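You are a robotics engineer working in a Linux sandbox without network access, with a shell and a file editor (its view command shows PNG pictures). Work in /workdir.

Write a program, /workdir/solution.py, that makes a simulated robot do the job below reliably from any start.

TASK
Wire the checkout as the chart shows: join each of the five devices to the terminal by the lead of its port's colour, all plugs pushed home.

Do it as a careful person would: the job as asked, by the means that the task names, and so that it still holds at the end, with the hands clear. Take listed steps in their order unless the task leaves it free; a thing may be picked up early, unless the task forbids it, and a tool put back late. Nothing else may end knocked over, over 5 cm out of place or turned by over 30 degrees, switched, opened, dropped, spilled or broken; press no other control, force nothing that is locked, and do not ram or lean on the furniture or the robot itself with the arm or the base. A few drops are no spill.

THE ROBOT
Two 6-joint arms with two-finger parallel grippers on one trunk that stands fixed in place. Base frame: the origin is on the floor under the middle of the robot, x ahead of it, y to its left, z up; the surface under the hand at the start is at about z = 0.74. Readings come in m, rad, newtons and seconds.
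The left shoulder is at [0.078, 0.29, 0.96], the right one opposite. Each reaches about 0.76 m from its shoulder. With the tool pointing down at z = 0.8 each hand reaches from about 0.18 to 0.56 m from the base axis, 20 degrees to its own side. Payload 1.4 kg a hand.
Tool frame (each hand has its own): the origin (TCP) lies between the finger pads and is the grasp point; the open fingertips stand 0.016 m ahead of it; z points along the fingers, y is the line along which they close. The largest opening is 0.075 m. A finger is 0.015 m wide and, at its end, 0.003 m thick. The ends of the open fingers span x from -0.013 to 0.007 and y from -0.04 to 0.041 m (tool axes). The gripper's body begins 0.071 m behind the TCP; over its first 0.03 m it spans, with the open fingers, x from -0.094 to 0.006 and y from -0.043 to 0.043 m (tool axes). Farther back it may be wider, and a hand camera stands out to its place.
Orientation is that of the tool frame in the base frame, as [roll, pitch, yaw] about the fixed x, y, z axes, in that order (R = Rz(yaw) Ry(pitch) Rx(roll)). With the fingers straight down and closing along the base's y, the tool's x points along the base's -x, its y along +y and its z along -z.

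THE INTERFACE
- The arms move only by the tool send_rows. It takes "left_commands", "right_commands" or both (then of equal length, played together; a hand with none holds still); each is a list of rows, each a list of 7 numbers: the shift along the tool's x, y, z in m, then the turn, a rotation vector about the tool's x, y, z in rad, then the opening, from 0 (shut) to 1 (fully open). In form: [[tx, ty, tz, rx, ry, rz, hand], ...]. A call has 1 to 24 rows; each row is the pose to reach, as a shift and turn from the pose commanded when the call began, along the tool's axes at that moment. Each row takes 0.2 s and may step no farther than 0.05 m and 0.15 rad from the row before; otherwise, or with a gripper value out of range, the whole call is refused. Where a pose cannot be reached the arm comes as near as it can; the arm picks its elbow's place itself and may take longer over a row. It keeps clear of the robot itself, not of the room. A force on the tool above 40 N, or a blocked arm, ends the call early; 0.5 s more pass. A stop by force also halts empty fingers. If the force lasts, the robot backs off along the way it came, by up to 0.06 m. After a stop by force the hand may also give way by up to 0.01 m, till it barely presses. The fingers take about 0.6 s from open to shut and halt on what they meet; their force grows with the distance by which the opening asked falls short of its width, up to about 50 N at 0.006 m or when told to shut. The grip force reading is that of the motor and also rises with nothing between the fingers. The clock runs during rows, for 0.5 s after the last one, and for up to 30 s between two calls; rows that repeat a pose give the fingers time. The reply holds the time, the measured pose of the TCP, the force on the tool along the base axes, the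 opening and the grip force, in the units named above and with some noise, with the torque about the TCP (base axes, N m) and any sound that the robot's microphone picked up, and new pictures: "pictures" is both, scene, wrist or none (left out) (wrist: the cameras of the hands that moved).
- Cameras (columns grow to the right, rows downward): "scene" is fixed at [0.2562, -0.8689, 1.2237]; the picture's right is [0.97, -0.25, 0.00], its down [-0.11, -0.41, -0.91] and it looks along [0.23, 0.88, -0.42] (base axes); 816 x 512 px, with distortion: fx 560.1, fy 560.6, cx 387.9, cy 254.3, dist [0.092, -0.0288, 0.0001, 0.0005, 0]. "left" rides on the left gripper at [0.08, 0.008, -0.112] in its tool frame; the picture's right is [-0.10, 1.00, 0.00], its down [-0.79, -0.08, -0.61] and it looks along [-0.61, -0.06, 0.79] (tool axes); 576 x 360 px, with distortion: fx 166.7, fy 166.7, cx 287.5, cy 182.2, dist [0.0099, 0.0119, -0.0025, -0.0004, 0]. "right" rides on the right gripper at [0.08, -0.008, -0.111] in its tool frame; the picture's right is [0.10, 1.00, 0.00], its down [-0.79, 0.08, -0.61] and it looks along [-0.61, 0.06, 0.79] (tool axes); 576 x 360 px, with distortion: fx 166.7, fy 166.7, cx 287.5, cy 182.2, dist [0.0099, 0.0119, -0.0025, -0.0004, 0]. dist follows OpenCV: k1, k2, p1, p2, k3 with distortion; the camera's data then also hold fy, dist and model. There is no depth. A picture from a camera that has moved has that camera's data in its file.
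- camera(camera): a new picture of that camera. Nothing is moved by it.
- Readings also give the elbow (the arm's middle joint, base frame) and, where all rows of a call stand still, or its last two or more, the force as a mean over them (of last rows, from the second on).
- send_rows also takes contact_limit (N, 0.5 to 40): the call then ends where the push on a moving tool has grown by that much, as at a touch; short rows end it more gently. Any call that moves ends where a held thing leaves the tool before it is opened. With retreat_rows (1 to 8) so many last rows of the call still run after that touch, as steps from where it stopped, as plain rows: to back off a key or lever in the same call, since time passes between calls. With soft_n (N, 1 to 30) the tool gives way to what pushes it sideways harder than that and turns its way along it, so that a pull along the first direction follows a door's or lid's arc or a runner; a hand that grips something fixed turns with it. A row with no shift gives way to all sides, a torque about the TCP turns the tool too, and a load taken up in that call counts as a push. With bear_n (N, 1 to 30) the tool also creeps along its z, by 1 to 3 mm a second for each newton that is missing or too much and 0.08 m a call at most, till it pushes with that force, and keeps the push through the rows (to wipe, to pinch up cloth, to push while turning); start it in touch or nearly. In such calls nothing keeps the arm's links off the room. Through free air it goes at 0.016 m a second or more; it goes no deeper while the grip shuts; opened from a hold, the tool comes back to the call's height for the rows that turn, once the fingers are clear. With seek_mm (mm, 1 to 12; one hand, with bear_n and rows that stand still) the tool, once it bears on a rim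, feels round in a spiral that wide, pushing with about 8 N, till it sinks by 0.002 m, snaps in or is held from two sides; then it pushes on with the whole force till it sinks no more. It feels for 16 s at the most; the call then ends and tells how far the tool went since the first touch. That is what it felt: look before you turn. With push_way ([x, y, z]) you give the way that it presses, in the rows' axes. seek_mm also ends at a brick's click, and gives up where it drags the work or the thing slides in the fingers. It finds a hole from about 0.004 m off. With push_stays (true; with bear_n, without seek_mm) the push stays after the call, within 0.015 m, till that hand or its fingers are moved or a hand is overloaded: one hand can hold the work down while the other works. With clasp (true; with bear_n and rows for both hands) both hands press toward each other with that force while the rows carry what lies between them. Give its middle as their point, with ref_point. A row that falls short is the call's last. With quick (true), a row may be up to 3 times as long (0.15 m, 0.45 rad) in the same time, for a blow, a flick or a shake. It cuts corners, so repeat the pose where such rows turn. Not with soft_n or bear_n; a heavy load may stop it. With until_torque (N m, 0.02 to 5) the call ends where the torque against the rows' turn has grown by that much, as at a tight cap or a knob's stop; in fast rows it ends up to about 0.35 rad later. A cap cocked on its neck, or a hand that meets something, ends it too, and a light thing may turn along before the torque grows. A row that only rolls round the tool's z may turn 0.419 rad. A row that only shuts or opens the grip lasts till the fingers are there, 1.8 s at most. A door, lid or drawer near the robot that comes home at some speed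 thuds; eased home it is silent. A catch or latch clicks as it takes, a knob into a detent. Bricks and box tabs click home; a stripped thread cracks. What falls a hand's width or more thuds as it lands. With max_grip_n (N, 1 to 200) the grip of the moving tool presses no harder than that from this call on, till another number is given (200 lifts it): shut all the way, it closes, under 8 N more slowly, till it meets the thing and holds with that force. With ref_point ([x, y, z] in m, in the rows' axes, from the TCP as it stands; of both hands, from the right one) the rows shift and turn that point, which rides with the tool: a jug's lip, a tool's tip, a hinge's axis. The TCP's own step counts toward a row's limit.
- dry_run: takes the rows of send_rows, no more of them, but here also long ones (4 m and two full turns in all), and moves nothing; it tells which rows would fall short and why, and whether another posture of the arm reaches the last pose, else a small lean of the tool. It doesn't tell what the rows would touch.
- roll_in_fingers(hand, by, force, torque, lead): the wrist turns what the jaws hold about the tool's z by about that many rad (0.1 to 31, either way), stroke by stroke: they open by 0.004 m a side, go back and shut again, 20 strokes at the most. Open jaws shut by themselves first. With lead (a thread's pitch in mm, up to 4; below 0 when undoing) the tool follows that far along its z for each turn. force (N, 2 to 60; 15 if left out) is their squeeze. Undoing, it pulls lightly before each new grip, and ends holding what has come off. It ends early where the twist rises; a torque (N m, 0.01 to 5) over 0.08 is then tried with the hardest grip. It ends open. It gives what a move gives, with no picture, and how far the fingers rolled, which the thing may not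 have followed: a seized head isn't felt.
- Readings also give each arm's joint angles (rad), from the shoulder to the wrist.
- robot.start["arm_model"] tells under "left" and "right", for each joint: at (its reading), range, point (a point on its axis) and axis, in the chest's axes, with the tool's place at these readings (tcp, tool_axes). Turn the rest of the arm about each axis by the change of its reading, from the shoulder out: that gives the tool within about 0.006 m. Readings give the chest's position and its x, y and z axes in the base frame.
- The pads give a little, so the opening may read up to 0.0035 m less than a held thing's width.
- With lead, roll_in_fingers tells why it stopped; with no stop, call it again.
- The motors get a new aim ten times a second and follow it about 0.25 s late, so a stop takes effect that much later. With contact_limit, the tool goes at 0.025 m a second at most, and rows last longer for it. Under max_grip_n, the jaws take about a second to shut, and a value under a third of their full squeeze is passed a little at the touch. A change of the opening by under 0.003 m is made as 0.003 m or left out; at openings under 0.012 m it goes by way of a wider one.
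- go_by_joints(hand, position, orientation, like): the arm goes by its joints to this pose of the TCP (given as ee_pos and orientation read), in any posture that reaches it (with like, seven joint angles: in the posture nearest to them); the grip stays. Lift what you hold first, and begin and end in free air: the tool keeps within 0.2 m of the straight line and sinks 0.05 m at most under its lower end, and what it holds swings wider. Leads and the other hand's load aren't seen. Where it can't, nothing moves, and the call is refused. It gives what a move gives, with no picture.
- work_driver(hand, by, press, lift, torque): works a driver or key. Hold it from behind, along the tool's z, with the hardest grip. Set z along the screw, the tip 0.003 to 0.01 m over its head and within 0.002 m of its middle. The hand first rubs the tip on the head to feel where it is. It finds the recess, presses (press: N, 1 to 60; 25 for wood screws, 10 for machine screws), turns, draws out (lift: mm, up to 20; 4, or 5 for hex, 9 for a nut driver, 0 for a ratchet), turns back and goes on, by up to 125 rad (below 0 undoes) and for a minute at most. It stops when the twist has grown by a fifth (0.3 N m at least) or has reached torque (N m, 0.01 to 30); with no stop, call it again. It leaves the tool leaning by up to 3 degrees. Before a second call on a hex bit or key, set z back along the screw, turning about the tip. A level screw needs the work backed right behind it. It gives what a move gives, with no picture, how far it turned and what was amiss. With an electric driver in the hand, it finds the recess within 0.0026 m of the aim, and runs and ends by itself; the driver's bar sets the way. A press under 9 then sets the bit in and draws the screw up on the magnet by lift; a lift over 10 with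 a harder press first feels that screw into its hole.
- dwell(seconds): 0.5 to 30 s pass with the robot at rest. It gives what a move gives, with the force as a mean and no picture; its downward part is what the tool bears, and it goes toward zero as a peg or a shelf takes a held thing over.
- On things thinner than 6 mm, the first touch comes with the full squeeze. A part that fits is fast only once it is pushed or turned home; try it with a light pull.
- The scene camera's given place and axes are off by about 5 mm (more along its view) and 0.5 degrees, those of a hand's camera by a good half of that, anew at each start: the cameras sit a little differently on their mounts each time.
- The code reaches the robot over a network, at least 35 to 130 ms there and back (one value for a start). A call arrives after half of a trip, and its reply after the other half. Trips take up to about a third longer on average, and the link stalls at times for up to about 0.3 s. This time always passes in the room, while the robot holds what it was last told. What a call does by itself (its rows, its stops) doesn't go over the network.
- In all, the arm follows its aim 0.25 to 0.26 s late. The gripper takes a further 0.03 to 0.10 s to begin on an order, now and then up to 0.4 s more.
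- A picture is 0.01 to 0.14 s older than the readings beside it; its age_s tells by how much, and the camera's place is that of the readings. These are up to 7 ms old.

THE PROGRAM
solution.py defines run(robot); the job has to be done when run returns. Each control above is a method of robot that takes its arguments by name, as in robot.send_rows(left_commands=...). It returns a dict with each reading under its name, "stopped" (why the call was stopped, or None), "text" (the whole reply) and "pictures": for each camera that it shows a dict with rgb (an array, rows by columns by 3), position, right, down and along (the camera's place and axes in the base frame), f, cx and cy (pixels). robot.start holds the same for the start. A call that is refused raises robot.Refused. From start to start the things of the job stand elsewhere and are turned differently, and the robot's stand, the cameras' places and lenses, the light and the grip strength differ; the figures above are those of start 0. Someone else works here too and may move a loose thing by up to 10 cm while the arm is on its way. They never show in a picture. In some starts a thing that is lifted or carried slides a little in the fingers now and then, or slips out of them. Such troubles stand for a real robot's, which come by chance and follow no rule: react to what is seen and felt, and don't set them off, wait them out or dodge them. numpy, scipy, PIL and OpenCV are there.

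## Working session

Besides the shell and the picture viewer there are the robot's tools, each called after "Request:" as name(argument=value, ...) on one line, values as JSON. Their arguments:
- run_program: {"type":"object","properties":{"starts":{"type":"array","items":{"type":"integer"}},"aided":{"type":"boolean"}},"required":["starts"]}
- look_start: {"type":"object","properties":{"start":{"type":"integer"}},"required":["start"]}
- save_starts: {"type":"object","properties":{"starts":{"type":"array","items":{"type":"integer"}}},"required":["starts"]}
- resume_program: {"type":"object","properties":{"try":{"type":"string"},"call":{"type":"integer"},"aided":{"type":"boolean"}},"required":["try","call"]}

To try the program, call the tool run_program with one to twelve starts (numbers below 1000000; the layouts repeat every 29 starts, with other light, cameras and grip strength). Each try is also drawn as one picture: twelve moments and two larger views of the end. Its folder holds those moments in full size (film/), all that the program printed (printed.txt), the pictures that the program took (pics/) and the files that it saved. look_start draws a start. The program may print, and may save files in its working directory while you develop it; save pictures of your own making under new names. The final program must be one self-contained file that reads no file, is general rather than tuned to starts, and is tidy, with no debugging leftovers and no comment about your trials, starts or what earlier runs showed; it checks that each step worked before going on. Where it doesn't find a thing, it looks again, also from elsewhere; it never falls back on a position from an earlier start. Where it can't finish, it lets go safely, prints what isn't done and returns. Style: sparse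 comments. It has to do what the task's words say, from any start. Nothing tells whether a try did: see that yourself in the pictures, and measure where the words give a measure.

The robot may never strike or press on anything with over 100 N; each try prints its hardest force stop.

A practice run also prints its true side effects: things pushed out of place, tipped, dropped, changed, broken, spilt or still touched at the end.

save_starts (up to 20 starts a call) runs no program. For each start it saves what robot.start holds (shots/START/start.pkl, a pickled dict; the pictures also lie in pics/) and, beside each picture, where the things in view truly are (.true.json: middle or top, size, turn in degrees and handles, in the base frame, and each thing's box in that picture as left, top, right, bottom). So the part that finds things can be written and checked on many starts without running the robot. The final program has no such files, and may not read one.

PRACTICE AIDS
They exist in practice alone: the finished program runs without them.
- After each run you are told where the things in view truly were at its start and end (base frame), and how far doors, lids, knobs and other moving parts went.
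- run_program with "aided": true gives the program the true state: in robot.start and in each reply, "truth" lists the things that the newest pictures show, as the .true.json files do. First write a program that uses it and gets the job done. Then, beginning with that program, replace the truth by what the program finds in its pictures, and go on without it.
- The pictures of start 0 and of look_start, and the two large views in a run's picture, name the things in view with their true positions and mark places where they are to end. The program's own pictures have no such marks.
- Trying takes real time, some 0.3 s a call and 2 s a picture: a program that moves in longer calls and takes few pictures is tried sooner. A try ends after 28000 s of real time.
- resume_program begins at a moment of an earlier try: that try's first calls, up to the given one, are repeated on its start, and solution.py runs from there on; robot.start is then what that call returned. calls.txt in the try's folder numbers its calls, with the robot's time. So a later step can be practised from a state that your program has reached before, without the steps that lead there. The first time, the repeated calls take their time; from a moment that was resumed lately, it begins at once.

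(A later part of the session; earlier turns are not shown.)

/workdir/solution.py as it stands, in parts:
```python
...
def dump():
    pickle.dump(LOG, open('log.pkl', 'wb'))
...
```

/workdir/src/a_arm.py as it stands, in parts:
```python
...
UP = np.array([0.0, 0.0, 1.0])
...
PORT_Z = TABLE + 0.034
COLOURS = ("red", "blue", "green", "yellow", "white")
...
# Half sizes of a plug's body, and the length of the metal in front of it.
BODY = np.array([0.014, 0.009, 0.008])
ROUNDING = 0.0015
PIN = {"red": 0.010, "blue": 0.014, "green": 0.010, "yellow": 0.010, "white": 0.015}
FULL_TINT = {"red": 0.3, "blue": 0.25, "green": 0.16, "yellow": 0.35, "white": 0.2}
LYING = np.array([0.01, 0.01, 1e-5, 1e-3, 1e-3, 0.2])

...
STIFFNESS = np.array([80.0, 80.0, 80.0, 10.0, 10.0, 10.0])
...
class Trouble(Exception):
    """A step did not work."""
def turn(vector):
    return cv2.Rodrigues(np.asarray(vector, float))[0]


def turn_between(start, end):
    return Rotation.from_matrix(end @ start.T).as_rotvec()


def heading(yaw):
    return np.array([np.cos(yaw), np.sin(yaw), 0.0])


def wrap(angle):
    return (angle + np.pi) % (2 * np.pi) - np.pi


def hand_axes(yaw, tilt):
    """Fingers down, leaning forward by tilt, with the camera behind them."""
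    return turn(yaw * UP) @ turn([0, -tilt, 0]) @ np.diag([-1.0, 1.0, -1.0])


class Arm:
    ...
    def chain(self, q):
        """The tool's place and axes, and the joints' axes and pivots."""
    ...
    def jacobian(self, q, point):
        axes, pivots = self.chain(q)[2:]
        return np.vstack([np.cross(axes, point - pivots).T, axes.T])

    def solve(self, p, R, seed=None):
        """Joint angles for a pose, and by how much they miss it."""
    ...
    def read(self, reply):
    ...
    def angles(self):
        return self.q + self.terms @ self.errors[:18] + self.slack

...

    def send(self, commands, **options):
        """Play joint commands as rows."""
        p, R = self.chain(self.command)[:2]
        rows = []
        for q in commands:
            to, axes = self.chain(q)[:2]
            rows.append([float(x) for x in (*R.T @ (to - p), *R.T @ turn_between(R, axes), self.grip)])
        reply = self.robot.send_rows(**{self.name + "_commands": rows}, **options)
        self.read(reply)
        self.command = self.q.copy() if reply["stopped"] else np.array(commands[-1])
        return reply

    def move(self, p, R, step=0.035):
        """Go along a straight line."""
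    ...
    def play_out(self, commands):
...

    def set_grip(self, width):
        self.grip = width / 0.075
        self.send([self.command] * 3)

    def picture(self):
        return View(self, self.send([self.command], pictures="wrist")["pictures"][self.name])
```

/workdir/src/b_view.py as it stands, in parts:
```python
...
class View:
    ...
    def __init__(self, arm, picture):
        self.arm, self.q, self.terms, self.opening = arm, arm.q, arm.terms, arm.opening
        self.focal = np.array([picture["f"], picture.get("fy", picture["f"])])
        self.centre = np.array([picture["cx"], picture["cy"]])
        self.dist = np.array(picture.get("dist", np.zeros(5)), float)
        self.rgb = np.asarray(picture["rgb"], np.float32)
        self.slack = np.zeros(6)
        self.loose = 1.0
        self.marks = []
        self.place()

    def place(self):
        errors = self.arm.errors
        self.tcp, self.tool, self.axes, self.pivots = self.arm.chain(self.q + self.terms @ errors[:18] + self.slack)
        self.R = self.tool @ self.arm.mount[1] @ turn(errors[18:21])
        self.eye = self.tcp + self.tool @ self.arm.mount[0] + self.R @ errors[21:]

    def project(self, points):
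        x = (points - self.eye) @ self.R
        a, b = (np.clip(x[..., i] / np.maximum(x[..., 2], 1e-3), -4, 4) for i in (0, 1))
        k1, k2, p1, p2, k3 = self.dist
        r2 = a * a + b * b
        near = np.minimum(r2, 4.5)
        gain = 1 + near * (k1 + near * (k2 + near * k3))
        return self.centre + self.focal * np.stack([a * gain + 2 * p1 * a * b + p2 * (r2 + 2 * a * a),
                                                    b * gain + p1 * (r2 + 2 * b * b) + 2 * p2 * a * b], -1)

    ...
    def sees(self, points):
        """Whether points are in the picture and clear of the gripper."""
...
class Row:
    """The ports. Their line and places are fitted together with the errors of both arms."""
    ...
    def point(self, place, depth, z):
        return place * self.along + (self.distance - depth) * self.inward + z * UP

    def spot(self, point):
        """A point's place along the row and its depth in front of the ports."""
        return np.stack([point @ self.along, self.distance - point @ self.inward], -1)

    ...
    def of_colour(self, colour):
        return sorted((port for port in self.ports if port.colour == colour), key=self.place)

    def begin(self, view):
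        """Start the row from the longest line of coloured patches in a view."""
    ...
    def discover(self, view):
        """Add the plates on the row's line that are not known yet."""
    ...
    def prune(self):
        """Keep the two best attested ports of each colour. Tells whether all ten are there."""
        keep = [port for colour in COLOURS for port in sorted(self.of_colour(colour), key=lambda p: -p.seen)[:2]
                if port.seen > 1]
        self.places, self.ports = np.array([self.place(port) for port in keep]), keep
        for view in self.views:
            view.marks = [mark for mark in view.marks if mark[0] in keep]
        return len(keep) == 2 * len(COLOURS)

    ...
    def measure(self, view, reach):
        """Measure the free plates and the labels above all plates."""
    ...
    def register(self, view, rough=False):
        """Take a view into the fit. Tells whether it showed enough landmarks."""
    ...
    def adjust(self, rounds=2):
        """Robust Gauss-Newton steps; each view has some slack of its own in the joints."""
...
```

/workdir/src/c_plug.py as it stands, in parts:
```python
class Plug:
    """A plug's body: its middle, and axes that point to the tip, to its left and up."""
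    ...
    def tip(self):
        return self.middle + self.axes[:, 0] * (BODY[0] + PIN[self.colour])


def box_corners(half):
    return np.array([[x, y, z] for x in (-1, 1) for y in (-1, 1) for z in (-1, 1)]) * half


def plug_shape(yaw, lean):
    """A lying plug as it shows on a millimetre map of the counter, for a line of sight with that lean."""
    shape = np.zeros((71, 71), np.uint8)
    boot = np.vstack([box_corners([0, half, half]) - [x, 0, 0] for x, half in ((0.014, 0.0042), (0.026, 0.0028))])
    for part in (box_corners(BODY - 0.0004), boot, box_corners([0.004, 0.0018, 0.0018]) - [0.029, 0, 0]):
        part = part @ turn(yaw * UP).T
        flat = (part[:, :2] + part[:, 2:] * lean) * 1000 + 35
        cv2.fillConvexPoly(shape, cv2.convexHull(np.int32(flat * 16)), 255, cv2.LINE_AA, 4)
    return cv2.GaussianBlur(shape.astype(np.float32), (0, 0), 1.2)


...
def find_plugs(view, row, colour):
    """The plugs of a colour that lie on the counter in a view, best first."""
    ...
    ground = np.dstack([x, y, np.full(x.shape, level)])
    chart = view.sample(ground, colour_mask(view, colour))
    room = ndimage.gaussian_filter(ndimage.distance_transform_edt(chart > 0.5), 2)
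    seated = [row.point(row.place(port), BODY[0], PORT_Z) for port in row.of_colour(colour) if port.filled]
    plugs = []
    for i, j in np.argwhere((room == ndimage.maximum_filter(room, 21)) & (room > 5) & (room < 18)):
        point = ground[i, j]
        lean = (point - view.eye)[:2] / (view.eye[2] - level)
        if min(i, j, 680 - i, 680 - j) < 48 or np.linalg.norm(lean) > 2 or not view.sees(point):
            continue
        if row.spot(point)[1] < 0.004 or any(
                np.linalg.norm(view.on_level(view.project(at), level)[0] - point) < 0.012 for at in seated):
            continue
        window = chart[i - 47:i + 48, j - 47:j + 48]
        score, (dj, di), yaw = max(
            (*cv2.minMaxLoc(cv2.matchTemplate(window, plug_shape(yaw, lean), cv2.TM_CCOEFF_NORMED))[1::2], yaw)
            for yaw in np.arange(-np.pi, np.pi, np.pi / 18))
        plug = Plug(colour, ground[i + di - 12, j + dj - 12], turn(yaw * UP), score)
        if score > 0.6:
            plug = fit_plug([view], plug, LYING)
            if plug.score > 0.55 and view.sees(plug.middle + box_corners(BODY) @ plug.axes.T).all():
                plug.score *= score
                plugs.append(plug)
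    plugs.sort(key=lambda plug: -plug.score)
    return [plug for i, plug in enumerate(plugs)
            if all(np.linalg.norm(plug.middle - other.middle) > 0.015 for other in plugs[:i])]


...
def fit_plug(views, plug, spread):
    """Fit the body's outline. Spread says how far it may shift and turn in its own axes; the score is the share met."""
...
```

```bash
cd /workdir; python3 - <<'E'
s=open('src/a_arm.py').read()
s=s.replace('BODY = np.array([0.014, 0.009, 0.008])\nROUNDING = 0.0015','BODY = np.array([0.0148, 0.0088, 0.0078])\nROUNDING = 0.002')
s=s.replace('LYING = np.array([0.01, 0.01, 1e-5, 1e-3, 1e-3, 0.2])','''# How far a plug may differ from where it is expected: shifts and turns in its own axes.
LYING = np.array([0.01, 0.01, 1e-5, 1e-3, 1e-3, 0.2])
GRIPPED = np.array([0.001, 0.004, 0.0005, 0.01, 0.02, 0.01])
CARRIED = np.array([0.0005, 0.001, 0.001, 0.01, 0.03, 0.005])
TILT = 0.6''')
s=s.replace('''    def send(self''','''    def camera(self, angles):
        p, R = self.chain(angles)[:2]
        axes = R @ self.mount[1] @ turn(self.errors[18:21])
        return p + R @ self.mount[0] + axes @ self.errors[21:], axes

    def send(self''')
s=s.replace('''        self.slack = np.zeros(6)
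        self.q, self.play''','''        self.slack, self.push = np.zeros(6), np.zeros(6)
        self.q, self.play''')
s=s.replace('''    def set_grip(self''','''    def shift(self, p, R, gain=1.0):
        """One small correction toward a pose."""
        q = self.angles()
        return self.play_out([self.command + gain * (self.solve(p, R, q)[0] - q)])

    def settle(self, p, R, within):
        for _ in range(6):
            if np.linalg.norm(self.pose()[0] - p) < within:
                return
            self.shift(p, R, 0.9)

    def set_grip(self''')
open('src/a_arm.py','w').write(s)
s=open('src/b_view.py').read()
a=s.index('        errors = self.arm.errors\n'); b=s.index('    def project(')
s=s[:a]+'''        angles = self.q + self.terms @ self.arm.errors[:18] + self.slack
        self.tcp, self.tool, self.axes, self.pivots = self.arm.chain(angles)
        self.eye, self.R = self.arm.camera(angles)

'''+s[b:]
s=s.replace("view.marks = [mark for mark in view.marks if mark[0] in keep]","view.marks = [mark for mark in view.marks if mark[0] in keep and mark[3] < 1]")
open('src/b_view.py','w').write(s)
s=open('src/c_plug.py').read()
s=s.replace("((0.014, 0.0042), (0.026, 0.0028))","((0.015, 0.0042), (0.025, 0.0028))").replace("box_corners([0.004, 0.0018, 0.0018]) - [0.029, 0, 0]","box_corners([0.005, 0.0018, 0.0018]) - [0.029, 0, 0]").replace("box_corners(BODY - 0.0004)","box_corners(BODY)").replace("np.linalg.norm(lean) > 2","np.linalg.norm(lean) > 1.6")
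open('src/c_plug.py','w').write(s)
E
cat > src/d_job.py <<'E'
def grasp_pose(middle, yaw, tilt=TILT):
    return middle - 0.009 * heading(yaw) + 0.010 * UP, hand_axes(yaw, tilt)


class Hold:
    """A plug in a hand, kept in the frame of that hand's camera."""

    def __init__(self, view, plug):
        self.arm, self.colour, self.width = view.arm, plug.colour, view.opening
        self.take(view, plug)

    def take(self, view, plug):
        self.middle, self.axes = (plug.middle - view.eye) @ view.R, view.R.T @ plug.axes

    def plug(self):
        eye, R = self.arm.camera(self.arm.angles())
        return Plug(self.colour, eye + R @ self.middle, R @ self.axes)

    def pose_for(self, tip, axes):
        """The hand's pose that puts the plug's tip at a point, with these axes."""
        plug = self.plug()
        p, R = self.arm.pose()
        swing = axes @ plug.axes.T
        return tip + swing @ (p - plug.tip), swing @ R


class Job:
    def __init__(self, robot):
        self.arms = [Arm(robot, "left"), Arm(robot, "right")]
        self.row = Row(self.arms)
        self.plugs = {colour: [] for colour in COLOURS}
        self.active = None

    def travel(self, arm, p, R, height=0.85):
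        """Move an empty hand over the leads to a pose, with the other one out of the way."""
        if arm is not self.active:
            self.active = arm
            self.stow(self.arms[arm is self.arms[0]])
        start, axes = arm.pose()
        if np.linalg.norm((p - start)[:2]) > 0.015 and start[2] < height - 0.01:
            arm.move(np.r_[start[:2], height], axes)
        if np.linalg.norm((p - start)[:2]) > 0.015 and p[2] < height - 0.01:
            arm.move(np.r_[p[:2], height], R)
        arm.move(p, R)

    def stow(self, arm):
        start, axes = arm.pose()
        rest = np.array([0.33, 0.36 * arm.side, 0.97])
        if np.linalg.norm(start - rest) > 0.03:
            if start[2] < 0.9:
                arm.move(np.r_[start[:2], 0.92], axes)
            arm.move(rest, hand_axes(0.2 * arm.side, 0.35))

    def look(self, arm, rough=False):
        view = arm.picture()
        view.good = self.row.register(view, rough)
        note("look", view)  #D
        return view

    def best_arm(self, *poses):
        ease = [min(arm.ease(*pose) for pose in poses) for arm in self.arms]
        return self.arms[int(np.argmax(ease))], max(ease)

    def find_row(self):
        for radius, z in ((0.32, 0.88), (0.37, 0.87), (0.29, 0.84)):
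            for arm, yaw in zip(self.arms * 2, (0.0, 0.0, 0.75, -0.75)):
                arm.grip = 0.0
                p = (radius + 0.07 * abs(yaw)) * heading(yaw + 0.2 * arm.side * (yaw == 0)) + z * UP
                self.travel(arm, p, hand_axes(yaw, 0.5))
                view = arm.picture()
                if self.row.begin(view):
                    return view
        raise Trouble("the ports were not found")

    def survey(self):
        """Find the ten ports, and let both arms learn their errors from them."""
        row = self.row
        first = self.find_row()
        place = row.spot(first.tcp)[0]
        stands = [(0.0, 0.17, 0.85, 0.0, 0.55), (0.05, 0.14, 0.83, 0.3, 0.6), (0.12, 0.12, 0.86, -0.3, 0.4)]
        for arm in sorted(self.arms, key=lambda arm: arm is not first.arm):
            arm.grip = 0.0
            for shift, depth, z, yaw, tilt in stands:
                pose = self.reachable(arm, place + shift * arm.side, depth, z, yaw * arm.side, tilt)
                if pose:
                    self.travel(arm, *pose, height=z)
                    view = self.look(arm, rough=True)
                    if view.good:
                        row.discover(view)
        for lap in range(4):
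            places = np.linspace(row.places.min() - 0.03, row.places.max() + 0.03, 5 + lap % 2)
            for i, place in enumerate(places if self.active.side < 0 else places[::-1]):
                yaw, tilt = 0.25 * (-1) ** (i + lap), 0.5 + 0.12 * (i % 2)
                arm = self.best_arm((row.point(place, 0.09, 0.82), hand_axes(row.yaw + yaw, tilt)))[0]
                pose = self.reachable(arm, place, 0.09, 0.82, yaw, tilt)
                if pose:
                    self.travel(arm, *pose, height=0.82)
                    row.discover(self.look(arm, rough=True))
            for view in row.views:
                row.discover(view)
                row.measure(view, 0.004)
            complete = row.prune()
            row.adjust(3)
            if complete:
                return
        raise Trouble("not all ports were found")

    def reachable(self, arm, place, depth, z, yaw, tilt):
        """The pose in front of the row, or the nearest one along the row that the arm can take."""
        R = hand_axes(self.row.yaw + yaw, tilt)
        for shift in sorted(np.arange(-0.3, 0.31, 0.03), key=abs):
            p = self.row.point(place + shift, depth, z)
            if arm.ease(p, R) > 0.05:
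                return p, R
        return None

    def scan(self, place, depth=0.15):
        """Look down on the counter and bring the list of loose plugs up to date."""
        row = self.row
        p, R = row.point(place, depth, 0.88), hand_axes(row.yaw, 0.25)
        arm, ease = self.best_arm((p, R))
        if self.active.ease(p, R) > 0.1:
            arm = self.active
        arm.grip = 0.0
        self.travel(arm, *self.reachable(arm, place, depth, 0.88, 0.0, 0.25))
        view = self.look(arm)
        self.note_plugs(view)
        return view

    def note_plugs(self, view):
        for colour, known in self.plugs.items():
            found = find_plugs(view, self.row, colour)
            for plug in found:
                plug.score /= np.linalg.norm(plug.middle - view.eye)
            old = [plug for plug in known if np.linalg.norm((plug.middle - view.eye)[:2]) > 0.2
                   or not view.sees(plug.middle + 1.5 * box_corners(BODY)).all()]
            old = [plug for plug in old if all(np.linalg.norm(plug.middle - new.middle) > 0.02 for new in found)]
            loose = sum(not port.filled for port in self.row.of_colour(colour))
            self.plugs[colour] = (found + old)[:loose]
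        note("plugs", self, view)  #D

    def pick(self, arm, plug, tilt=TILT):
        """Take a plug by the sides of its body."""
        row, colour = self.row, plug.colour
        arm.grip = 0.034 / 0.075
        for _ in range(4):
            p, R = grasp_pose(plug.middle, plug.yaw, tilt)
            self.travel(arm, p + 0.07 * UP, R, height=p[2] + 0.07)
            view = self.look(arm)
            near = [new for new in find_plugs(view, row, colour) if np.linalg.norm(new.middle - plug.middle) < 0.04]
            if not near:
                raise Trouble(f"the {colour} plug is no longer where it was seen")
            old, plug = plug, near[0]
            if np.linalg.norm(plug.middle - old.middle) < 0.015 and abs(wrap(plug.yaw - old.yaw)) < 0.3:
                break
        p, R = grasp_pose(plug.middle, plug.yaw, tilt)
        arm.move(p + 0.022 * UP, R)
        arm.settle(p + 0.022 * UP, R, 0.003)
        plug = fit_plug([self.look(arm)], plug, LYING * [0.2, 0.5, 1, 1, 1, 0.3])
        note("low", plug)  #D
        if plug.score < 0.5:
            raise Trouble(f"the {colour} plug is no longer where it was seen")
        p, R = grasp_pose(plug.middle, plug.yaw, tilt)
        arm.move(p + 0.004 * UP, R, 0.01)
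        arm.shift(p, R)
        if np.linalg.norm(arm.pose()[0] - p) > 0.002:
            arm.shift(p, R, 0.8)
        arm.set_grip(0.0)
        view = self.look(arm)
        note("shut", arm, p)  #D
        if not 0.0162 < arm.opening < 0.0188:
            raise Trouble(f"the {colour} plug was not gripped squarely")
        across = view.tool[:, 1]
        middle = plug.middle + across * ((view.tcp - plug.middle) @ across)
        plug = fit_plug([view], Plug(colour, middle, turn(np.arctan2(-across[0], across[1]) * UP)), GRIPPED)
        hold = Hold(view, plug)
        note("hold", hold, plug)  #D
        return hold

    def check(self, hold):
        """Measure the held plug anew: it may have slid in the fingers."""
        view = self.look(hold.arm)
        plug = fit_plug([view], hold.plug(), CARRIED)
        note("check", hold, plug)  #D
        if abs(view.opening - hold.width) > 0.002 or plug.score < 0.4:
            raise Trouble(f"the {hold.colour} plug slipped from the fingers")
        hold.take(view, plug)

    def carry(self, hold, tip, yaw):
        """Bring the held plug over the others to above a point."""
        arm, row = hold.arm, self.row
        plug = hold.plug()
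        height = PORT_Z + 0.026
        place, depth = row.spot(plug.tip)
        arm.move(*hold.pose_for(row.point(place, max(depth, 0.02), height), turn(plug.yaw * UP)), 0.02)
        arm.move(*hold.pose_for(np.r_[tip[:2], height], turn(yaw * UP)), 0.02)

    def insert(self, hold, port):
        arm, row = hold.arm, self.row
        self.carry(hold, row.point(row.place(port), 0.03, 0), row.yaw)
        self.check(hold)
        for attempt, aim in enumerate(AIMS):
            self.approach(hold, port, np.array(aim) / 1000)
            if self.press(hold, port, np.array(aim) / 1000):
                return
        raise Trouble(f"the {hold.colour} plug did not go in")

    def offset(self, hold, port):
        """The plug's tip from the port's middle: inward, along the row and up."""
        return (hold.plug().tip - self.row.middle(port)) @ turn(self.row.yaw * UP)

    def toward(self, hold, port, offset):
        axes = turn(self.row.yaw * UP)
        return hold.pose_for(self.row.middle(port) + axes @ offset, axes)

    def approach(self, hold, port, aim):
        """Come up to the port in small forward steps, which keep the joints' friction on one side."""
        arm = hold.arm
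        arm.move(*self.toward(hold, port, np.r_[-0.026, aim - [0, 0.002]]), 0.015)
        for gap in (0.02, 0.014, 0.009, 0.0055):
            arm.shift(*self.toward(hold, port, np.r_[-gap, aim]))
            note("step", self, hold, port)  #D
            if gap in (0.02, 0.0055):
                self.look(arm)
                note("step", self, hold, port)  #D
        for _ in range(8):
            offset = self.offset(hold, port)
            if np.abs(offset[1:] - aim).max() < 0.0005 and offset[0] > -0.003:
                break
            arm.shift(*self.toward(hold, port, np.r_[min(offset[0] + 0.002, -0.0015), aim]), 0.7)
            note("step", self, hold, port)  #D

    def lean(self, hold, port, aim, ahead, force):
        """Move the tip on by a step, and add the joint lag that makes a force along the plug."""
        arm = hold.arm
        offset = self.offset(hold, port)
        q = arm.angles()
        target = arm.solve(*self.toward(hold, port, np.r_[offset[0] + ahead / 0.6, aim]), q)[0]
        push = arm.jacobian(q, hold.plug().tip)[:3].T @ self.row.inward * force / STIFFNESS
        command, arm.push = arm.command + 0.6 * (target - q) + push - arm.push, push
        reply = arm.play_out([command])
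        note("lean", self, hold, port, force, reply)  #D
        return "snap" in reply["text"] or "click" in reply["text"]

    def press(self, hold, port, aim):
        """Push the plug on. Tells whether it went home; if not, it is drawn back."""
        arm = hold.arm
        force, last, home = 0.0, -1.0, False
        for _ in range(30):
            depth = self.offset(hold, port)[0]
            free = depth < -0.001 or depth < 0.001 and depth - last > 0.0004
            force, last = force + 1.5 * (not free), depth
            home = self.lean(hold, port, aim, 0.0015 * free, force)
            if home or force > 22:
                break
            if force == 6:
                self.look(arm)
                note("step", self, hold, port)  #D
                if self.offset(hold, port)[0] < 0.0018:
                    break
        if home:
            self.lean(hold, port, aim, 0, force + 1.5)
            self.look(arm)
            note("step", self, hold, port)  #D
        arm.play_out([arm.command - arm.push * share for share in (0.5, 1.0)])
        arm.push = np.zeros(6)
        if home:
            self.look(arm)
            note("step", self, hold, port)  #D
            port.filled = True
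        return home

    def let_go(self, arm):
        arm.command = arm.q.copy()
        arm.set_grip(0.026)
        p, R = arm.pose()
        back = np.cross(UP, R[:, 1])
        arm.move(p + 0.03 * UP + 0.004 * back, R, 0.01)
        arm.move(p + 0.07 * UP + 0.03 * back, R)


AIMS = [(0, 0), (0, 0), (0, -1.3), (0, 1.3), (1.3, 0), (-1.3, 0), (0, -2.5), (0, 2.5)]
E
cat > src/z_dev.py <<'E'


import pickle, time, traceback
np.set_printoptions(precision=4, suppress=True, linewidth=170)
LOG = []
class Rec:
    def __init__(s, robot):
        s.robot = robot; s.start = robot.start; LOG.append(robot.start); s.n = 0; s.last = robot.start; s.truth = robot.start.get('truth', [])
    def send_rows(s, **k):
        r = s.robot.send_rows(**k); s.n += 1; r['call'] = s.n; r['args'] = k; LOG.append(r); s.last = r
        if r.get('truth') and r.get('pictures'): s.truth = r['truth']
        if r['stopped']: print('  STOPPED', s.n, r['stopped'])
        return r
    def camera(s, **k):
        s.n += 1; return s.robot.camera(**k)
def mm(x): return np.round(np.array(x) * 1000, 1)
def heard(r): return [l for l in r['text'].split('\n') if 'heard' in l]
def note(tag, *a):
    n = REC.n
    if tag == 'look':
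        v = a[0]; v.call = n; v.reply = {k: x for k, x in REC.last.items() if k != 'pictures'}; v.command = v.arm.command; v.push = v.arm.push
        print(n, 'look', v.arm.name, len(v.marks), mm(v.slack))
    elif tag == 'plugs':
        j = a[0]; print(n, 'plugs', ' '.join(c[0] + ':' + ','.join('(%.0f %.0f %.0f)' % (*j.row.spot(p.middle) * 1000, np.degrees(wrap(p.yaw - j.row.yaw))) for p in ps) for c, ps in j.plugs.items()))
    elif tag == 'low': print(n, 'low', a[0].middle, round(np.degrees(a[0].yaw), 1), round(a[0].score, 2))
    elif tag == 'shut': print(n, 'shut', mm(a[0].pose()[0] - a[1]), a[0].opening)
    elif tag in ('hold', 'check'):
        h, p = a; o = h.plug(); P, R = h.arm.pose()
        print(n, tag, 'moved', mm((p.middle - o.middle) @ o.axes), np.degrees(o.axes.T @ turn_between(o.axes, p.axes)).round(1), 'tip', mm((p.tip - o.tip) @ o.axes), 'score %.2f' % p.score, 'from tcp', mm((p.middle - P) @ p.axes), 'pitch %.1f' % np.degrees(p.axes[2, 0]))
    elif tag in ('step', 'lean'):
        j, h, port = a[:3]; e = np.degrees(turn_between(turn(j.row.yaw * UP), h.plug().axes)).round(1)
        print(n, ' ', tag, mm(j.offset(h, port)), e, *(('F', a[3], round(-h.arm.force @ j.row.inward, 1), heard(a[4])) if tag == 'lean' else ()))
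    else: print(n, tag, *a)
def save(job):
    for a in job.arms: a.robot = None
    for v in job.row.views: v.rgb = v.rgb.astype(np.float16)
    def plain(o): return {k: x for k, x in o.__dict__.items() if k not in ('arm', 'marks', 'robot')}
    for r in LOG[1:]:
        for k, p in r.get('pictures', {}).items(): p['rgb'] = None
    pickle.dump(dict(log=LOG, arms=[plain(a) for a in job.arms], row=(job.row.yaw, job.row.distance, job.row.places), ports=[plain(p) for p in job.row.ports],
        views=[dict(plain(v), side=v.arm.name, marks=[(job.row.ports.index(m[0]), *m[1:]) for m in v.marks]) for v in job.row.views]), open('log.pkl', 'wb'))
def run(robot):
    global REC
    REC = Rec(robot); job = Job(REC)
    try: main(job)
    except Exception: traceback.print_exc(); print(traceback.format_exc())
    print('cpu', time.process_time()); save(job)
E
cat > dev/e1.py <<'E'
def main(job):
    row = job.row
    job.survey()
    print('ports', [(p.colour, round(row.place(p), 4)) for p in row.ports], row.yaw, row.distance)
    for place in np.linspace(row.places.min(), row.places.max(), 3): job.scan(place)
    for colour in ('red', 'blue', 'white', 'yellow'):
        for k in (1, 0):
          for tr in range(2):
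            try:
                ports = [p for p in row.of_colour(colour) if not p.filled]
                plugs = sorted(job.plugs[colour], key=lambda p: row.spot(p.middle)[0])
                if not plugs: print('no plug'); break
                port, plug = ports[-1], plugs[-1]
                arm, ease = job.best_arm(grasp_pose(plug.middle, plug.yaw), grasp_pose(row.point(row.place(port), 0.015, PORT_Z), row.yaw))
                print('====', colour, arm.name, ease)
                if ease < 0: break
                job.insert(job.pick(arm, plug), port)
            except Trouble as e: print('TROUBLE', e)
            job.let_go(arm); job.scan(row.place(port) - 0.05); REC.camera(camera='scene')
            if port.filled: break
E
cat > dev/mk.sh <<'E'
#!/bin/bash
cd /workdir; cat src/[a-e]_*.py src/z_dev.py $1 > solution.py; python3 -m py_compile solution.py
E
chmod +x dev/mk.sh; dev/mk.sh dev/e1.py
```

```text
(no output)
```

Request:
run_program(starts=[0], aided=true)

```text
start 0: the program ran to its end; ended at 546 s after 556 calls; force stops 0; side effects: none; picture: runs/012_start0/film.png
truly, at the start (base frame, m): blue lead middle [0.376, 0.122, 0.743]; blue plug middle [0.398, 0.183, 0.748], turned -76.0 degrees; blue plug middle [0.425, 0.079, 0.748], turned -75.0 degrees; red lead middle [0.451, -0.019, 0.743]; red plug middle [0.487, 0.035, 0.748], turned -91.0 degrees; red plug middle [0.486, -0.073, 0.748], turned -91.0 degrees; green lead middle [0.443, 0.257, 0.743]; green plug middle [0.478, 0.31, 0.748], turned -90.0 degrees; green plug middle [0.477, 0.202, 0.748], turned -90.0 degrees; yellow lead middle [0.455, -0.379, 0.743]; yellow plug middle [0.469, -0.317, 0.748], turned -70.0 degrees; yellow plug middle [0.506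, -0.418, 0.748], turned -70.0 degrees; white lead middle [0.396, -0.177, 0.743]; white plug middle [0.443, -0.132, 0.748], turned -102.0 degrees; white plug middle [0.421, -0.238, 0.748], turned -102.0 degrees
truly, at the end (base frame, m): blue lead middle [0.423, 0.189, 0.751]; blue plug middle [0.506, 0.245, 0.773], turned -90.0 degrees; blue plug middle [0.391, 0.119, 0.748], turned -151.0 degrees; red lead middle [0.446, 0.092, 0.751]; red plug middle [0.509, 0.143, 0.774], turned -90.0 degrees; red plug middle [0.405, 0.024, 0.748], turned -167.0 degrees; green lead middle [0.357, 0.268, 0.743]; green plug middle [0.429, 0.291, 0.748], turned -130.0 degrees; green plug middle [0.356, 0.214, 0.748], turned -109.0 degrees; yellow lead middle [0.471, -0.003, 0.754]; yellow plug middle [0.456, 0.042, 0.75], turned -40.0 degrees; yellow plug middle [0.509, 0.0, 0.774], turned -90.0 degrees; white lead middle [0.404, -0.174, 0.751]; white plug middle [0.511, -0.072, 0.774], turned -90.0 degrees; white plug middle [0.374, -0.272, 0.748], turned -92.0 degrees; wiring chart middle [0.8, -0.106, 0.873], turned -89.0 degrees
-66.5   1.4   1.3] [ 0.1 -0.3 -0. ] F 1.5 5.7 []
511   lean [-65.    0.7   0.3] [ 0.1 -0.2  0. ] F 1.5 2.0 []
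512   lean [-63.8   0.5   0.6] [ 0.1 -0.1  0. ] F 1.5 5.4 []
513   lean [-61.8   0.4   0.5] [ 0.2 -0.3  0. ] F 1.5 4.0 []
514   lean [-59.6   1.   -1. ] [-0.2  0.2  0.3] F 1.5 2.2 []
515   lean [-58.7   0.3  -0.6] [-0.1  0.3  0.2] F 1.5 3.9 []
516   lean [-57.9  -0.8  -0.5] [-0.1  0.2  0.2] F 1.5 2.2 []
517   lean [-57.4  -0.8  -0.3] [0.  0.2 0.1] F 1.5 2.9 []
518   lean [-54.6   0.7   0.5] [0.2 0.  0. ] F 1.5 4.4 []
521   step [-19.8   0.6   0.3] [ 0.1  0.2 -0.1]
522 look right 7 [-1.2  0.4 -1.  -1.8  1.1 -1.7]
522   step [-18.2  -1.3   0.2] [-0.1  0.1 -0.3]
523   step [-16.4  -1.7  -0.6] [-0.2 -0.   0.1]
524   step [-7.7  0.8  0.7] [ 0.  -0.2  0. ]
525   step [-5.3  0.7  0.4] [ 0.2 -0.1  0.3]
526 look right 6 [-1.1  0.  -0.7 -1.4  0.9 -1.2]
526   step [-5.3  0.5  0.6] [ 0.2 -0.1  0.2]
527   step [-4.8 -0.1 -1.2] [-0.1  0.4  0.2]
528   step [-4.   0.2 -0.3] [-0.1  0.4  0.2]
529   step [-1.4  0.8  0.4] [ 0.3 -0.1  0.1]
530   step [-1.2  0.2  0.2] [ 0.3 -0.1  0. ]
531   lean [-1.1  0.3 -1.1] [-0.   0.3 -0. ] F 0.0 5.4 []
532   lean [ 0.9  0.6 -0.2] [ 0.   0.2 -0.1] F 0.0 6.0 []
533   lean [ 1.5  0.1 -0.3] [-0.1  0.1  0. ] F 0.0 2.3 []
534   lean [ 2.5 -0.1  0.1] [ 0. -0. -0.] F 1.5 5.9 []
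535   lean [ 3.3 -0.3  0.3] [ 0.1 -0.2 -0.1] F 3.0 7.1 []
536   lean [ 4.5 -0.5  0.3] [ 0.1 -0.3 -0.1] F 4.5 11.7 []
537   lean [ 5.7 -0.4  0.9] [ 0.2 -0.4 -0.1] F 6.0 6.9 []
538 look right 6 [ 0.8  0.5  0.7  0.8 -1.2 -1.2]
538   step [ 4.  -0.1 -0.4] [ 0.  -0.1  0.1]
539   lean [ 4.4 -0.3 -0.2] [ 0.1 -0.2 -0.1] F 7.5 10.1 []
540   lean [ 4.9 -0.7  0.1] [ 0.1 -0.3 -0.1] F 9.0 14.9 []
541   lean [ 6.5 -0.8  0.4] [ 0.2 -0.4 -0.2] F 10.5 18.1 []
542   lean [ 7.5 -0.9  0.8] [ 0.1 -0.4 -0.3] F 12.0 17.1 []
543   lean [ 8.3 -1.   0.9] [-0.1 -0.3 -0.3] F 13.5 17.1 []
544   lean [ 9.  -1.3  1.1] [-0.3 -0.3 -0.3] F 15.0 21.3 []
545   lean [ 9.8 -1.6  1.3] [-0.3 -0.4 -0.3] F 16.5 17.4 []
546   lean [14.1 -1.8  2.2] [ 0.1 -0.9 -0.6] F 18.0 24.9 ['heard: snap']
547   lean [14.4 -2.3  2. ] [-0.3 -0.5 -0.5] F 19.5 25.6 []
548 look right 2 [ 0.8  1.6  1.6 -0.1 -5.9  2.6]
548   step [13.6 -1.7  0.6] [-0.  -0.2 -0.6]
550 look right 6 [ 2.3 -0.4 -1.2 -0.1 -0.8 -3.1]
550   step [10.8 -0.4 -0.6] [-0.4  0.7  0.2]
555 look right 5 [ 0.1  0.1  0.1 -0.  -0.5 -0.6]
555 plugs r:(23 120 -77),(34 37 -2) b:(121 134 -60),(243 31 -2) g:(215 167 -24),(291 95 -40) y:(43 65 48) w:
cpu 27.962146327
```

```bash
cd /workdir; grep -v -E ' lean ' runs/012_start0/printed.txt | head -150 | cut -c1-220; grep -c lean runs/012_start0/printed.txt; grep snap runs/012_start0/printed.txt
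```

```text
5 look left 12 [ 0.1  0.   0.1  0.2 -0.2 -0.4]
7 look left 13 [-0.  -0.3 -0.1  0.1  0.4  0.1]
10 look left 13 [-0.2 -0.1  0.   0.1  0.   0.7]
14 look right 14 [ 0.   0.  -0.   0.   0.3 -0.2]
16 look right 16 [ 0.2 -0.1 -0.1 -0.1 -0.9  0.3]
19 look right 13 [ 0.   0.   0.1  0.1 -0.9  0.5]
21 look right 9 [-0.   0.1  0.3  0.3 -0.7  1.1]
23 look right 14 [-0.  -0.1  0.3  0.1 -2.8  0.3]
25 look right 14 [ 0.1 -0.5 -0.2  0.2  0.6 -1.2]
29 look left 16 [ 0.  -0.5 -0.4 -0.3 -0.5 -0.5]
31 look left 7 [ 0.2 -0.3 -0.2 -0.3 -3.2  0.9]
ports [('red', np.float64(0.1426)), ('red', np.float64(0.0715)), ('blue', np.float64(0.0355)), ('blue', np.float64(0.2448)), ('green', np.float64(-0.1458)), ('green', np.float64(-0.0366)), ('yellow', np.float64(-0.0006))
35 look right 12 [ 0.1  0.1  0.5  0.6 -1.  -0. ]
35 plugs r:(-75 39 -175) b: g: y:(-421 17 21),(-319 54 19) w:(-133 83 -14),(-239 104 -11)
37 look right 8 [ 0.2 -0.2 -0.5 -0.3  0.4 -0.8]
37 plugs r:(-75 39 -3),(34 38 -177) b:(184 128 16),(78 101 17) g:(202 47 2) y:(-320 55 22),(-421 17 21) w:(-135 83 -12),(-241 105 -11)
41 look left 15 [ 0.2 -0.3 -0.7 -0.6 -2.3  0.8]
41 plugs r:(34 37 -2),(-75 39 -3) b:(78 101 15),(183 127 14) g:(201 46 -4),(309 46 3) y:(-320 55 22),(-421 17 21) w:(-135 83 -12),(-241 105 -11)
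==== red left 0.6780082506957621
43 look left 17 [-0.1  0.1 -0.  -0.   1.3 -1. ]
51 look left 10 [-0.7  0.4  0.4 -0.1  0.7 -0.1]
51 low [0.482  0.0286 0.7478] -1.1 0.9
55 look left 9 [-0.6 -0.3 -0.4 -0.4  0.8 -0.8]
55 shut [1.4 1.2 0.2] 0.0171
55 hold moved [ 0. -0.  0.] [ 0. -0.  0.] tip [ 0. -0.  0.] score 0.68 from tcp [  7.9  -1.1 -10.1] pitch -0.5
58 look left 13 [ 0.3 -0.   0.1  0.1 -0.7  0. ]
58 check moved [0.2 0.4 0.1] [0.1 1.  0. ] tip [ 0.2  0.4 -0.3] score 0.60 from tcp [ 8.3 -0.8 -9.9] pitch -1.8
60   step [-24.5   1.1  -5.6] [0.1 0.3 0.1]
61 look left 12 [-0.2 -0.8  0.2  0.1 -1.1 -0.4]
61   step [-24.3   1.5  -5.2] [0.1 0.2 0.1]
62   step [-12.   -0.6   2.7] [-0.1 -0.3  0.1]
63   step [-9.1 -0.5 -1. ] [ 0.1  0.1 -0.2]
64   step [-5.7  0.  -0.2] [ 0.2  0.1 -0.2]
65 look left 13 [-0.1 -0.7  0.   0.2 -0.8 -0.5]
65   step [-5.7  0.2 -0.1] [ 0.1  0.1 -0.1]
66   step [-5.3 -0.  -0.9] [ 0.1  0.2 -0.2]
67   step [-2.9  0.1  0.3] [ 0.  -0.1 -0.1]
74 look left 11 [ 1.2 -0.5  1.3  1.8 -3.1 -2. ]
74   step [ 4.1  0.4 -0.5] [ 0.1 -0.1  0.1]
  STOPPED 82 stopped in row 1 (left hand): the arm was blocked; the commanded pose is now the measured one
TROUBLE the left arm was stopped: stopped in row 1 (left hand): the arm was blocked; the commanded pose is now the measured one
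87 look left 14 [ 0.2 -0.5 -0.7 -0.   0.7  0.2]
87 plugs r:(17 79 -19),(34 37 -2) b:(184 127 15),(79 101 16) g:(311 45 1),(203 46 0) y:(-320 55 22),(-421 16 21) w:(-132 83 -12),(-241 104 -11)
==== red left 0.6780082506957621
90 look left 14 [-0.1 -0.1 -0.2 -0.2  0.8 -0.7]
TROUBLE the red plug is no longer where it was seen
95 look left 13 [ 0.  -0.1 -0.3 -0.2  0.2  0.8]
95 plugs r:(17 79 -18),(34 37 -2) b:(185 127 15),(79 101 15) g:(311 45 0),(203 46 2) y:(-320 55 22),(-421 16 21) w:(-132 83 -12),(-241 104 -11)
==== red left 0.6780082506957621
98 look left 15 [ 0.2  0.3 -0.5 -0.7  1.8 -0.4]
TROUBLE the red plug is no longer where it was seen
103 look left 12 [-0.2 -0.   0.1  0.1  0.3  0.5]
103 plugs r:(17 79 -19),(34 37 -2) b:(79 101 15),(185 127 15) g:(311 45 2),(203 46 1) y:(-320 54 22),(-421 16 21) w:(-132 83 -12),(-241 104 -11)
==== red left 0.6780082506957621
106 look left 15 [ 0.   0.3 -0.1 -0.3  0.9 -0.5]
TROUBLE the red plug is no longer where it was seen
111 look left 13 [ 0.   0.1 -0.1 -0.3 -0.   1.3]
111 plugs r:(17 79 -18),(34 37 -2) b:(184 127 16),(79 101 15) g:(311 46 0),(203 46 3) y:(-320 54 22),(-421 16 21) w:(-132 83 -11),(-241 104 -11)
==== blue left 0.6186089795961884
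114 look left 10 [ 0.4  0.   0.1  0.1 -2.3 -0.6]
117 look left 10 [-0.  -0.1 -0.1 -0.2 -0.7  0.5]
117 low [0.3937 0.1798 0.7478] 13.5 0.92
122 look left 9 [-0.3 -0.1  0.1 -0.1  1.   0.4]
122 shut [-1.5  2.4 -1.8] 0.0173
122 hold moved [0. 0. 0.] [ 0.  0. -0.] tip [0. 0. 0.] score 0.79 from tcp [10.2 -1.2 -8.1] pitch -0.0
125 look left 11 [ 0.3 -0.2 -0.5 -0.5 -0.8  1.7]
125 check moved [-0.  -0.1 -0.3] [-0.   0.6  0. ] tip [-0.  -0.1 -0.7] score 0.74 from tcp [10.3 -1.3 -8.2] pitch 0.0
127   step [-22.8   0.7  -2.6] [ 0.1  0.3 -0.3]
128 look left 11 [ 0.5 -0.5 -0.7 -0.7 -1.8  1.2]
128   step [-22.6   0.4  -2.5] [ 0.1  0.3 -0.4]
129   step [-15.7  -0.5  -1.6] [ 0.  -0.1 -0.3]
130   step [-7.4 -2.   1. ] [-0.  -0.2 -0.3]
131   step [-6.  -0.6  0.6] [-0.  -0.1 -0.1]
132 look left 9 [ 0.1 -0.4 -0.6 -0.6 -1.6  1.4]
132   step [-5.8 -0.4  0.6] [-0.1 -0.2 -0.1]
133   step [-4.4 -0.6 -0.1] [-0.1  0.1 -0.1]
134   step [-3.4  0.6  0.7] [-0.   0.1  0.1]
135   step [-1.8  0.7 -0.5] [-0.   0.1  0.1]
136   step [-1.7  0.8 -0.3] [-0.   0.2  0.2]
137   step [-1.6  0.8 -0.3] [-0.   0.2  0.2]
138   step [-1.5  1.  -0.3] [0.1 0.1 0.2]
139   step [-1.6  0.7 -0.3] [0.  0.1 0.1]
140   step [-1.4  0.5 -0.2] [-0.1  0.1  0.1]
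173   step [-19.9  -0.7  -1.2] [ 0.2 -0.   0.1]
174 look left 10 [-0.2 -0.3 -0.6 -0.7 -1.1  1.6]
174   step [-19.6  -0.5  -1. ] [ 0.2 -0.1  0.2]
175   step [-14.2   0.3  -0.1] [0.2 0.  0.1]
176   step [-9.7  0.5 -1.5] [-0.4  0.1 -0.2]
177   step [-5.4 -0.1  0.3] [-0.4  0.  -0.2]
178 look left 9 [-0.1 -0.3 -0.6 -0.7 -1.1  1.4]
178   step [-5.3 -0.1  0.4] [-0.4 -0.  -0.2]
179   step [-4.5  0.  -0.3] [-0.3  0.4 -0.1]
180   step [-3.2  1.4 -0.9] [0.1 0.4 0.1]
181   step [-3.1  1.9 -0.7] [0.2 0.3 0.2]
182   step [-0.5  1.4  0.8] [ 0.1 -0.   0.2]
183   step [-0.5  1.2  0.8] [ 0.2 -0.   0.2]
184   step [1.3 0.6 2. ] [ 0.  -0.6  0.1]
185   step [1.  0.3 1.6] [ 0.  -0.5  0.1]
186   step [-0.1  0.3  0.9] [ 0.1 -0.2 -0.1]
192 look left 8 [ 0.4  0.1  0.6  0.5 -2.2 -1. ]
192   step [ 4.1 -0.7  1.1] [ 0.1 -0.2 -0.1]
  STOPPED 201 stopped in row 1 (left hand): the arm was blocked; the commanded pose is now the measured one
TROUBLE the left arm was stopped: stopped in row 1 (left hand): the arm was blocked; the commanded pose is now the measured one
206 look left 14 [-0.4 -0.   0.  -0.   1.   1.1]
206 plugs r:(16 76 -34),(34 37 -2) b:(243 30 -2),(105 100 -38) g:(309 48 -13),(215 83 -9) y:(-320 54 22),(-421 16 21) w:(-132 83 -11),(-241 104 -11)
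==== blue left 0.8494120787337199
209 look left 13 [-0.1 -0.6 -0.4  0.  -0.8  0.9]
211 look left 10 [ 0.1 -0.2 -0.6 -0.6  1.5  2.3]
211 low [0.4901 0.236  0.7478] -5.0 0.86
215 look left 10 [-0.3 -0.3 -0.8 -0.9  1.2  1.8]
215 shut [ 0.5 -0.1 -1.1] 0.0173
215 hold moved [ 0. -0.  0.] [-0. -0.  0.] tip [ 0. -0.  0.] score 0.77 from tcp [ 9.6 -1.  -8.3] pitch -1.6
218 look left 11 [ 0.1 -0.  -0.1 -0.2  0.1  0.9]
218 check moved [-0.1 -0.1  0.1] [ 0.   1.4 -0. ] tip [-0.1 -0.1 -0.6] score 0.83 from tcp [ 9.7 -1.1 -8. ] pitch -1.8
220   step [-28.8   1.3  -7.9] [0.1 1.2 0.3]
221 look left 10 [-0.2 -0.1 -0.2 -0.3  0.3  1. ]
221   step [-28.5   1.3  -7.7] [0.1 1.2 0.3]
222   step [-8.  -2.1  5.6] [-0.3 -1.3  0.3]
223   step [-9.6 -1.5  0. ] [ 0.2 -0.3 -0. ]
224   step [-5.4 -2.3 -0.5] [ 0.3  0.2 -0.2]
225 look left 9 [-0.1 -0.3 -0.7 -0.7  0.1  0.9]
225   step [-4.9 -2.3 -0.1] [ 0.3  0.1 -0.2]
226   step [-3.  -0.4 -0.1] [ 0.3  0.1 -0.1]
227   step [-2.6  0.5 -0. ] [ 0.1  0.1 -0. ]
260   step [-19.4  -0.6  -0.2] [-0.2  0.   0.2]
261 look left 11 [-0.1 -0.1 -0.2 -0.3 -0.2  0.5]
261   step [-19.2   0.1  -0.2] [-0.2  0.1  0.1]
262   step [-15.3  -0.2  -1. ] [ 0.1  0.2 -0.3]
263   step [-9.3 -0.2  0.5] [ 0.  -0.2 -0.1]
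264   step [-5.7 -0.5  0.2] [ 0.1 -0.  -0.1]
265 look left 9 [-0.  -0.2 -0.3 -0.4 -1.2  0.4]
265   step [-5.5 -1.   0.4] [ 0.  -0.1 -0.2]
266   step [-4.4 -0.8 -0. ] [ 0.1 -0.1 -0.1]
267   step [-2.6 -0.2  0.5] [ 0.1 -0.1  0. ]
268   step [-2.6  0.5 -1. ] [0.1 0.1 0.1]
269   step [-1.7  0.5 -0.1] [0.1 0.1 0.1]
277 look left 8 [ 0.4  0.1  0.8  0.7 -3.5 -1.7]
277   step [ 7.6 -0.6 -0.1] [-0.2 -0.4 -0.1]
  STOPPED 284 stopped in row 1 (left hand): the arm was blocked; the commanded pose is now the measured one
TROUBLE the left arm was stopped: stopped in row 1 (left hand): the arm was blocked; the commanded pose is now the measured one
289 look left 15 [-0.4  0.1 -0.1 -0.3  1.5  1.2]
289 plugs r:(16 76 -34),(34 37 -2) b:(121 134 -60),(243 31 -2) g:(291 95 -40),(215 167 -19) y:(-320 54 22),(-421 16 21) w:(-132 83 -11),(-241 104 -11)
==== blue left 0.8485394102230139
292 look left 12 [ 0.2 -0.1 -0.1 -0.   0.6  1.3]
TROUBLE the blue plug is no longer where it was seen
297 look left 13 [-0.2  0.  -0.2 -0.3  0.8  1.4]
297 plugs r:(16 76 -34),(34 37 -2) b:(121 133 -60),(243 31 -2) g:(291 95 -39),(215 167 -19) y:(-320 54 22),(-421 16 21) w:(-132 83 -11),(-241 104 -11)
==== blue left 0.8483625111474827
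300 look left 11 [ 0.5 -0.2 -0.2 -0.2 -1.2  0.8]
TROUBLE the blue plug is no longer where it was seen
190
345   lean [18.8 -0.3  2.4] [ 0.1 -1.1 -0.4] F 16.5 22.2 ['heard: snap']
392   lean [20.4  1.2  3.1] [ 0.2 -1.1 -0.1] F 16.5 19.4 ['heard: snap']
452   lean [16.4 -2.2  1.4] [ 0.1 -0.8 -0.7] F 18.0 17.4 ['heard: snap']
546   lean [14.1 -1.8  2.2] [ 0.1 -0.9 -0.6] F 18.0 24.9 ['heard: snap']
```

View /workdir/runs/012_start0/film.png

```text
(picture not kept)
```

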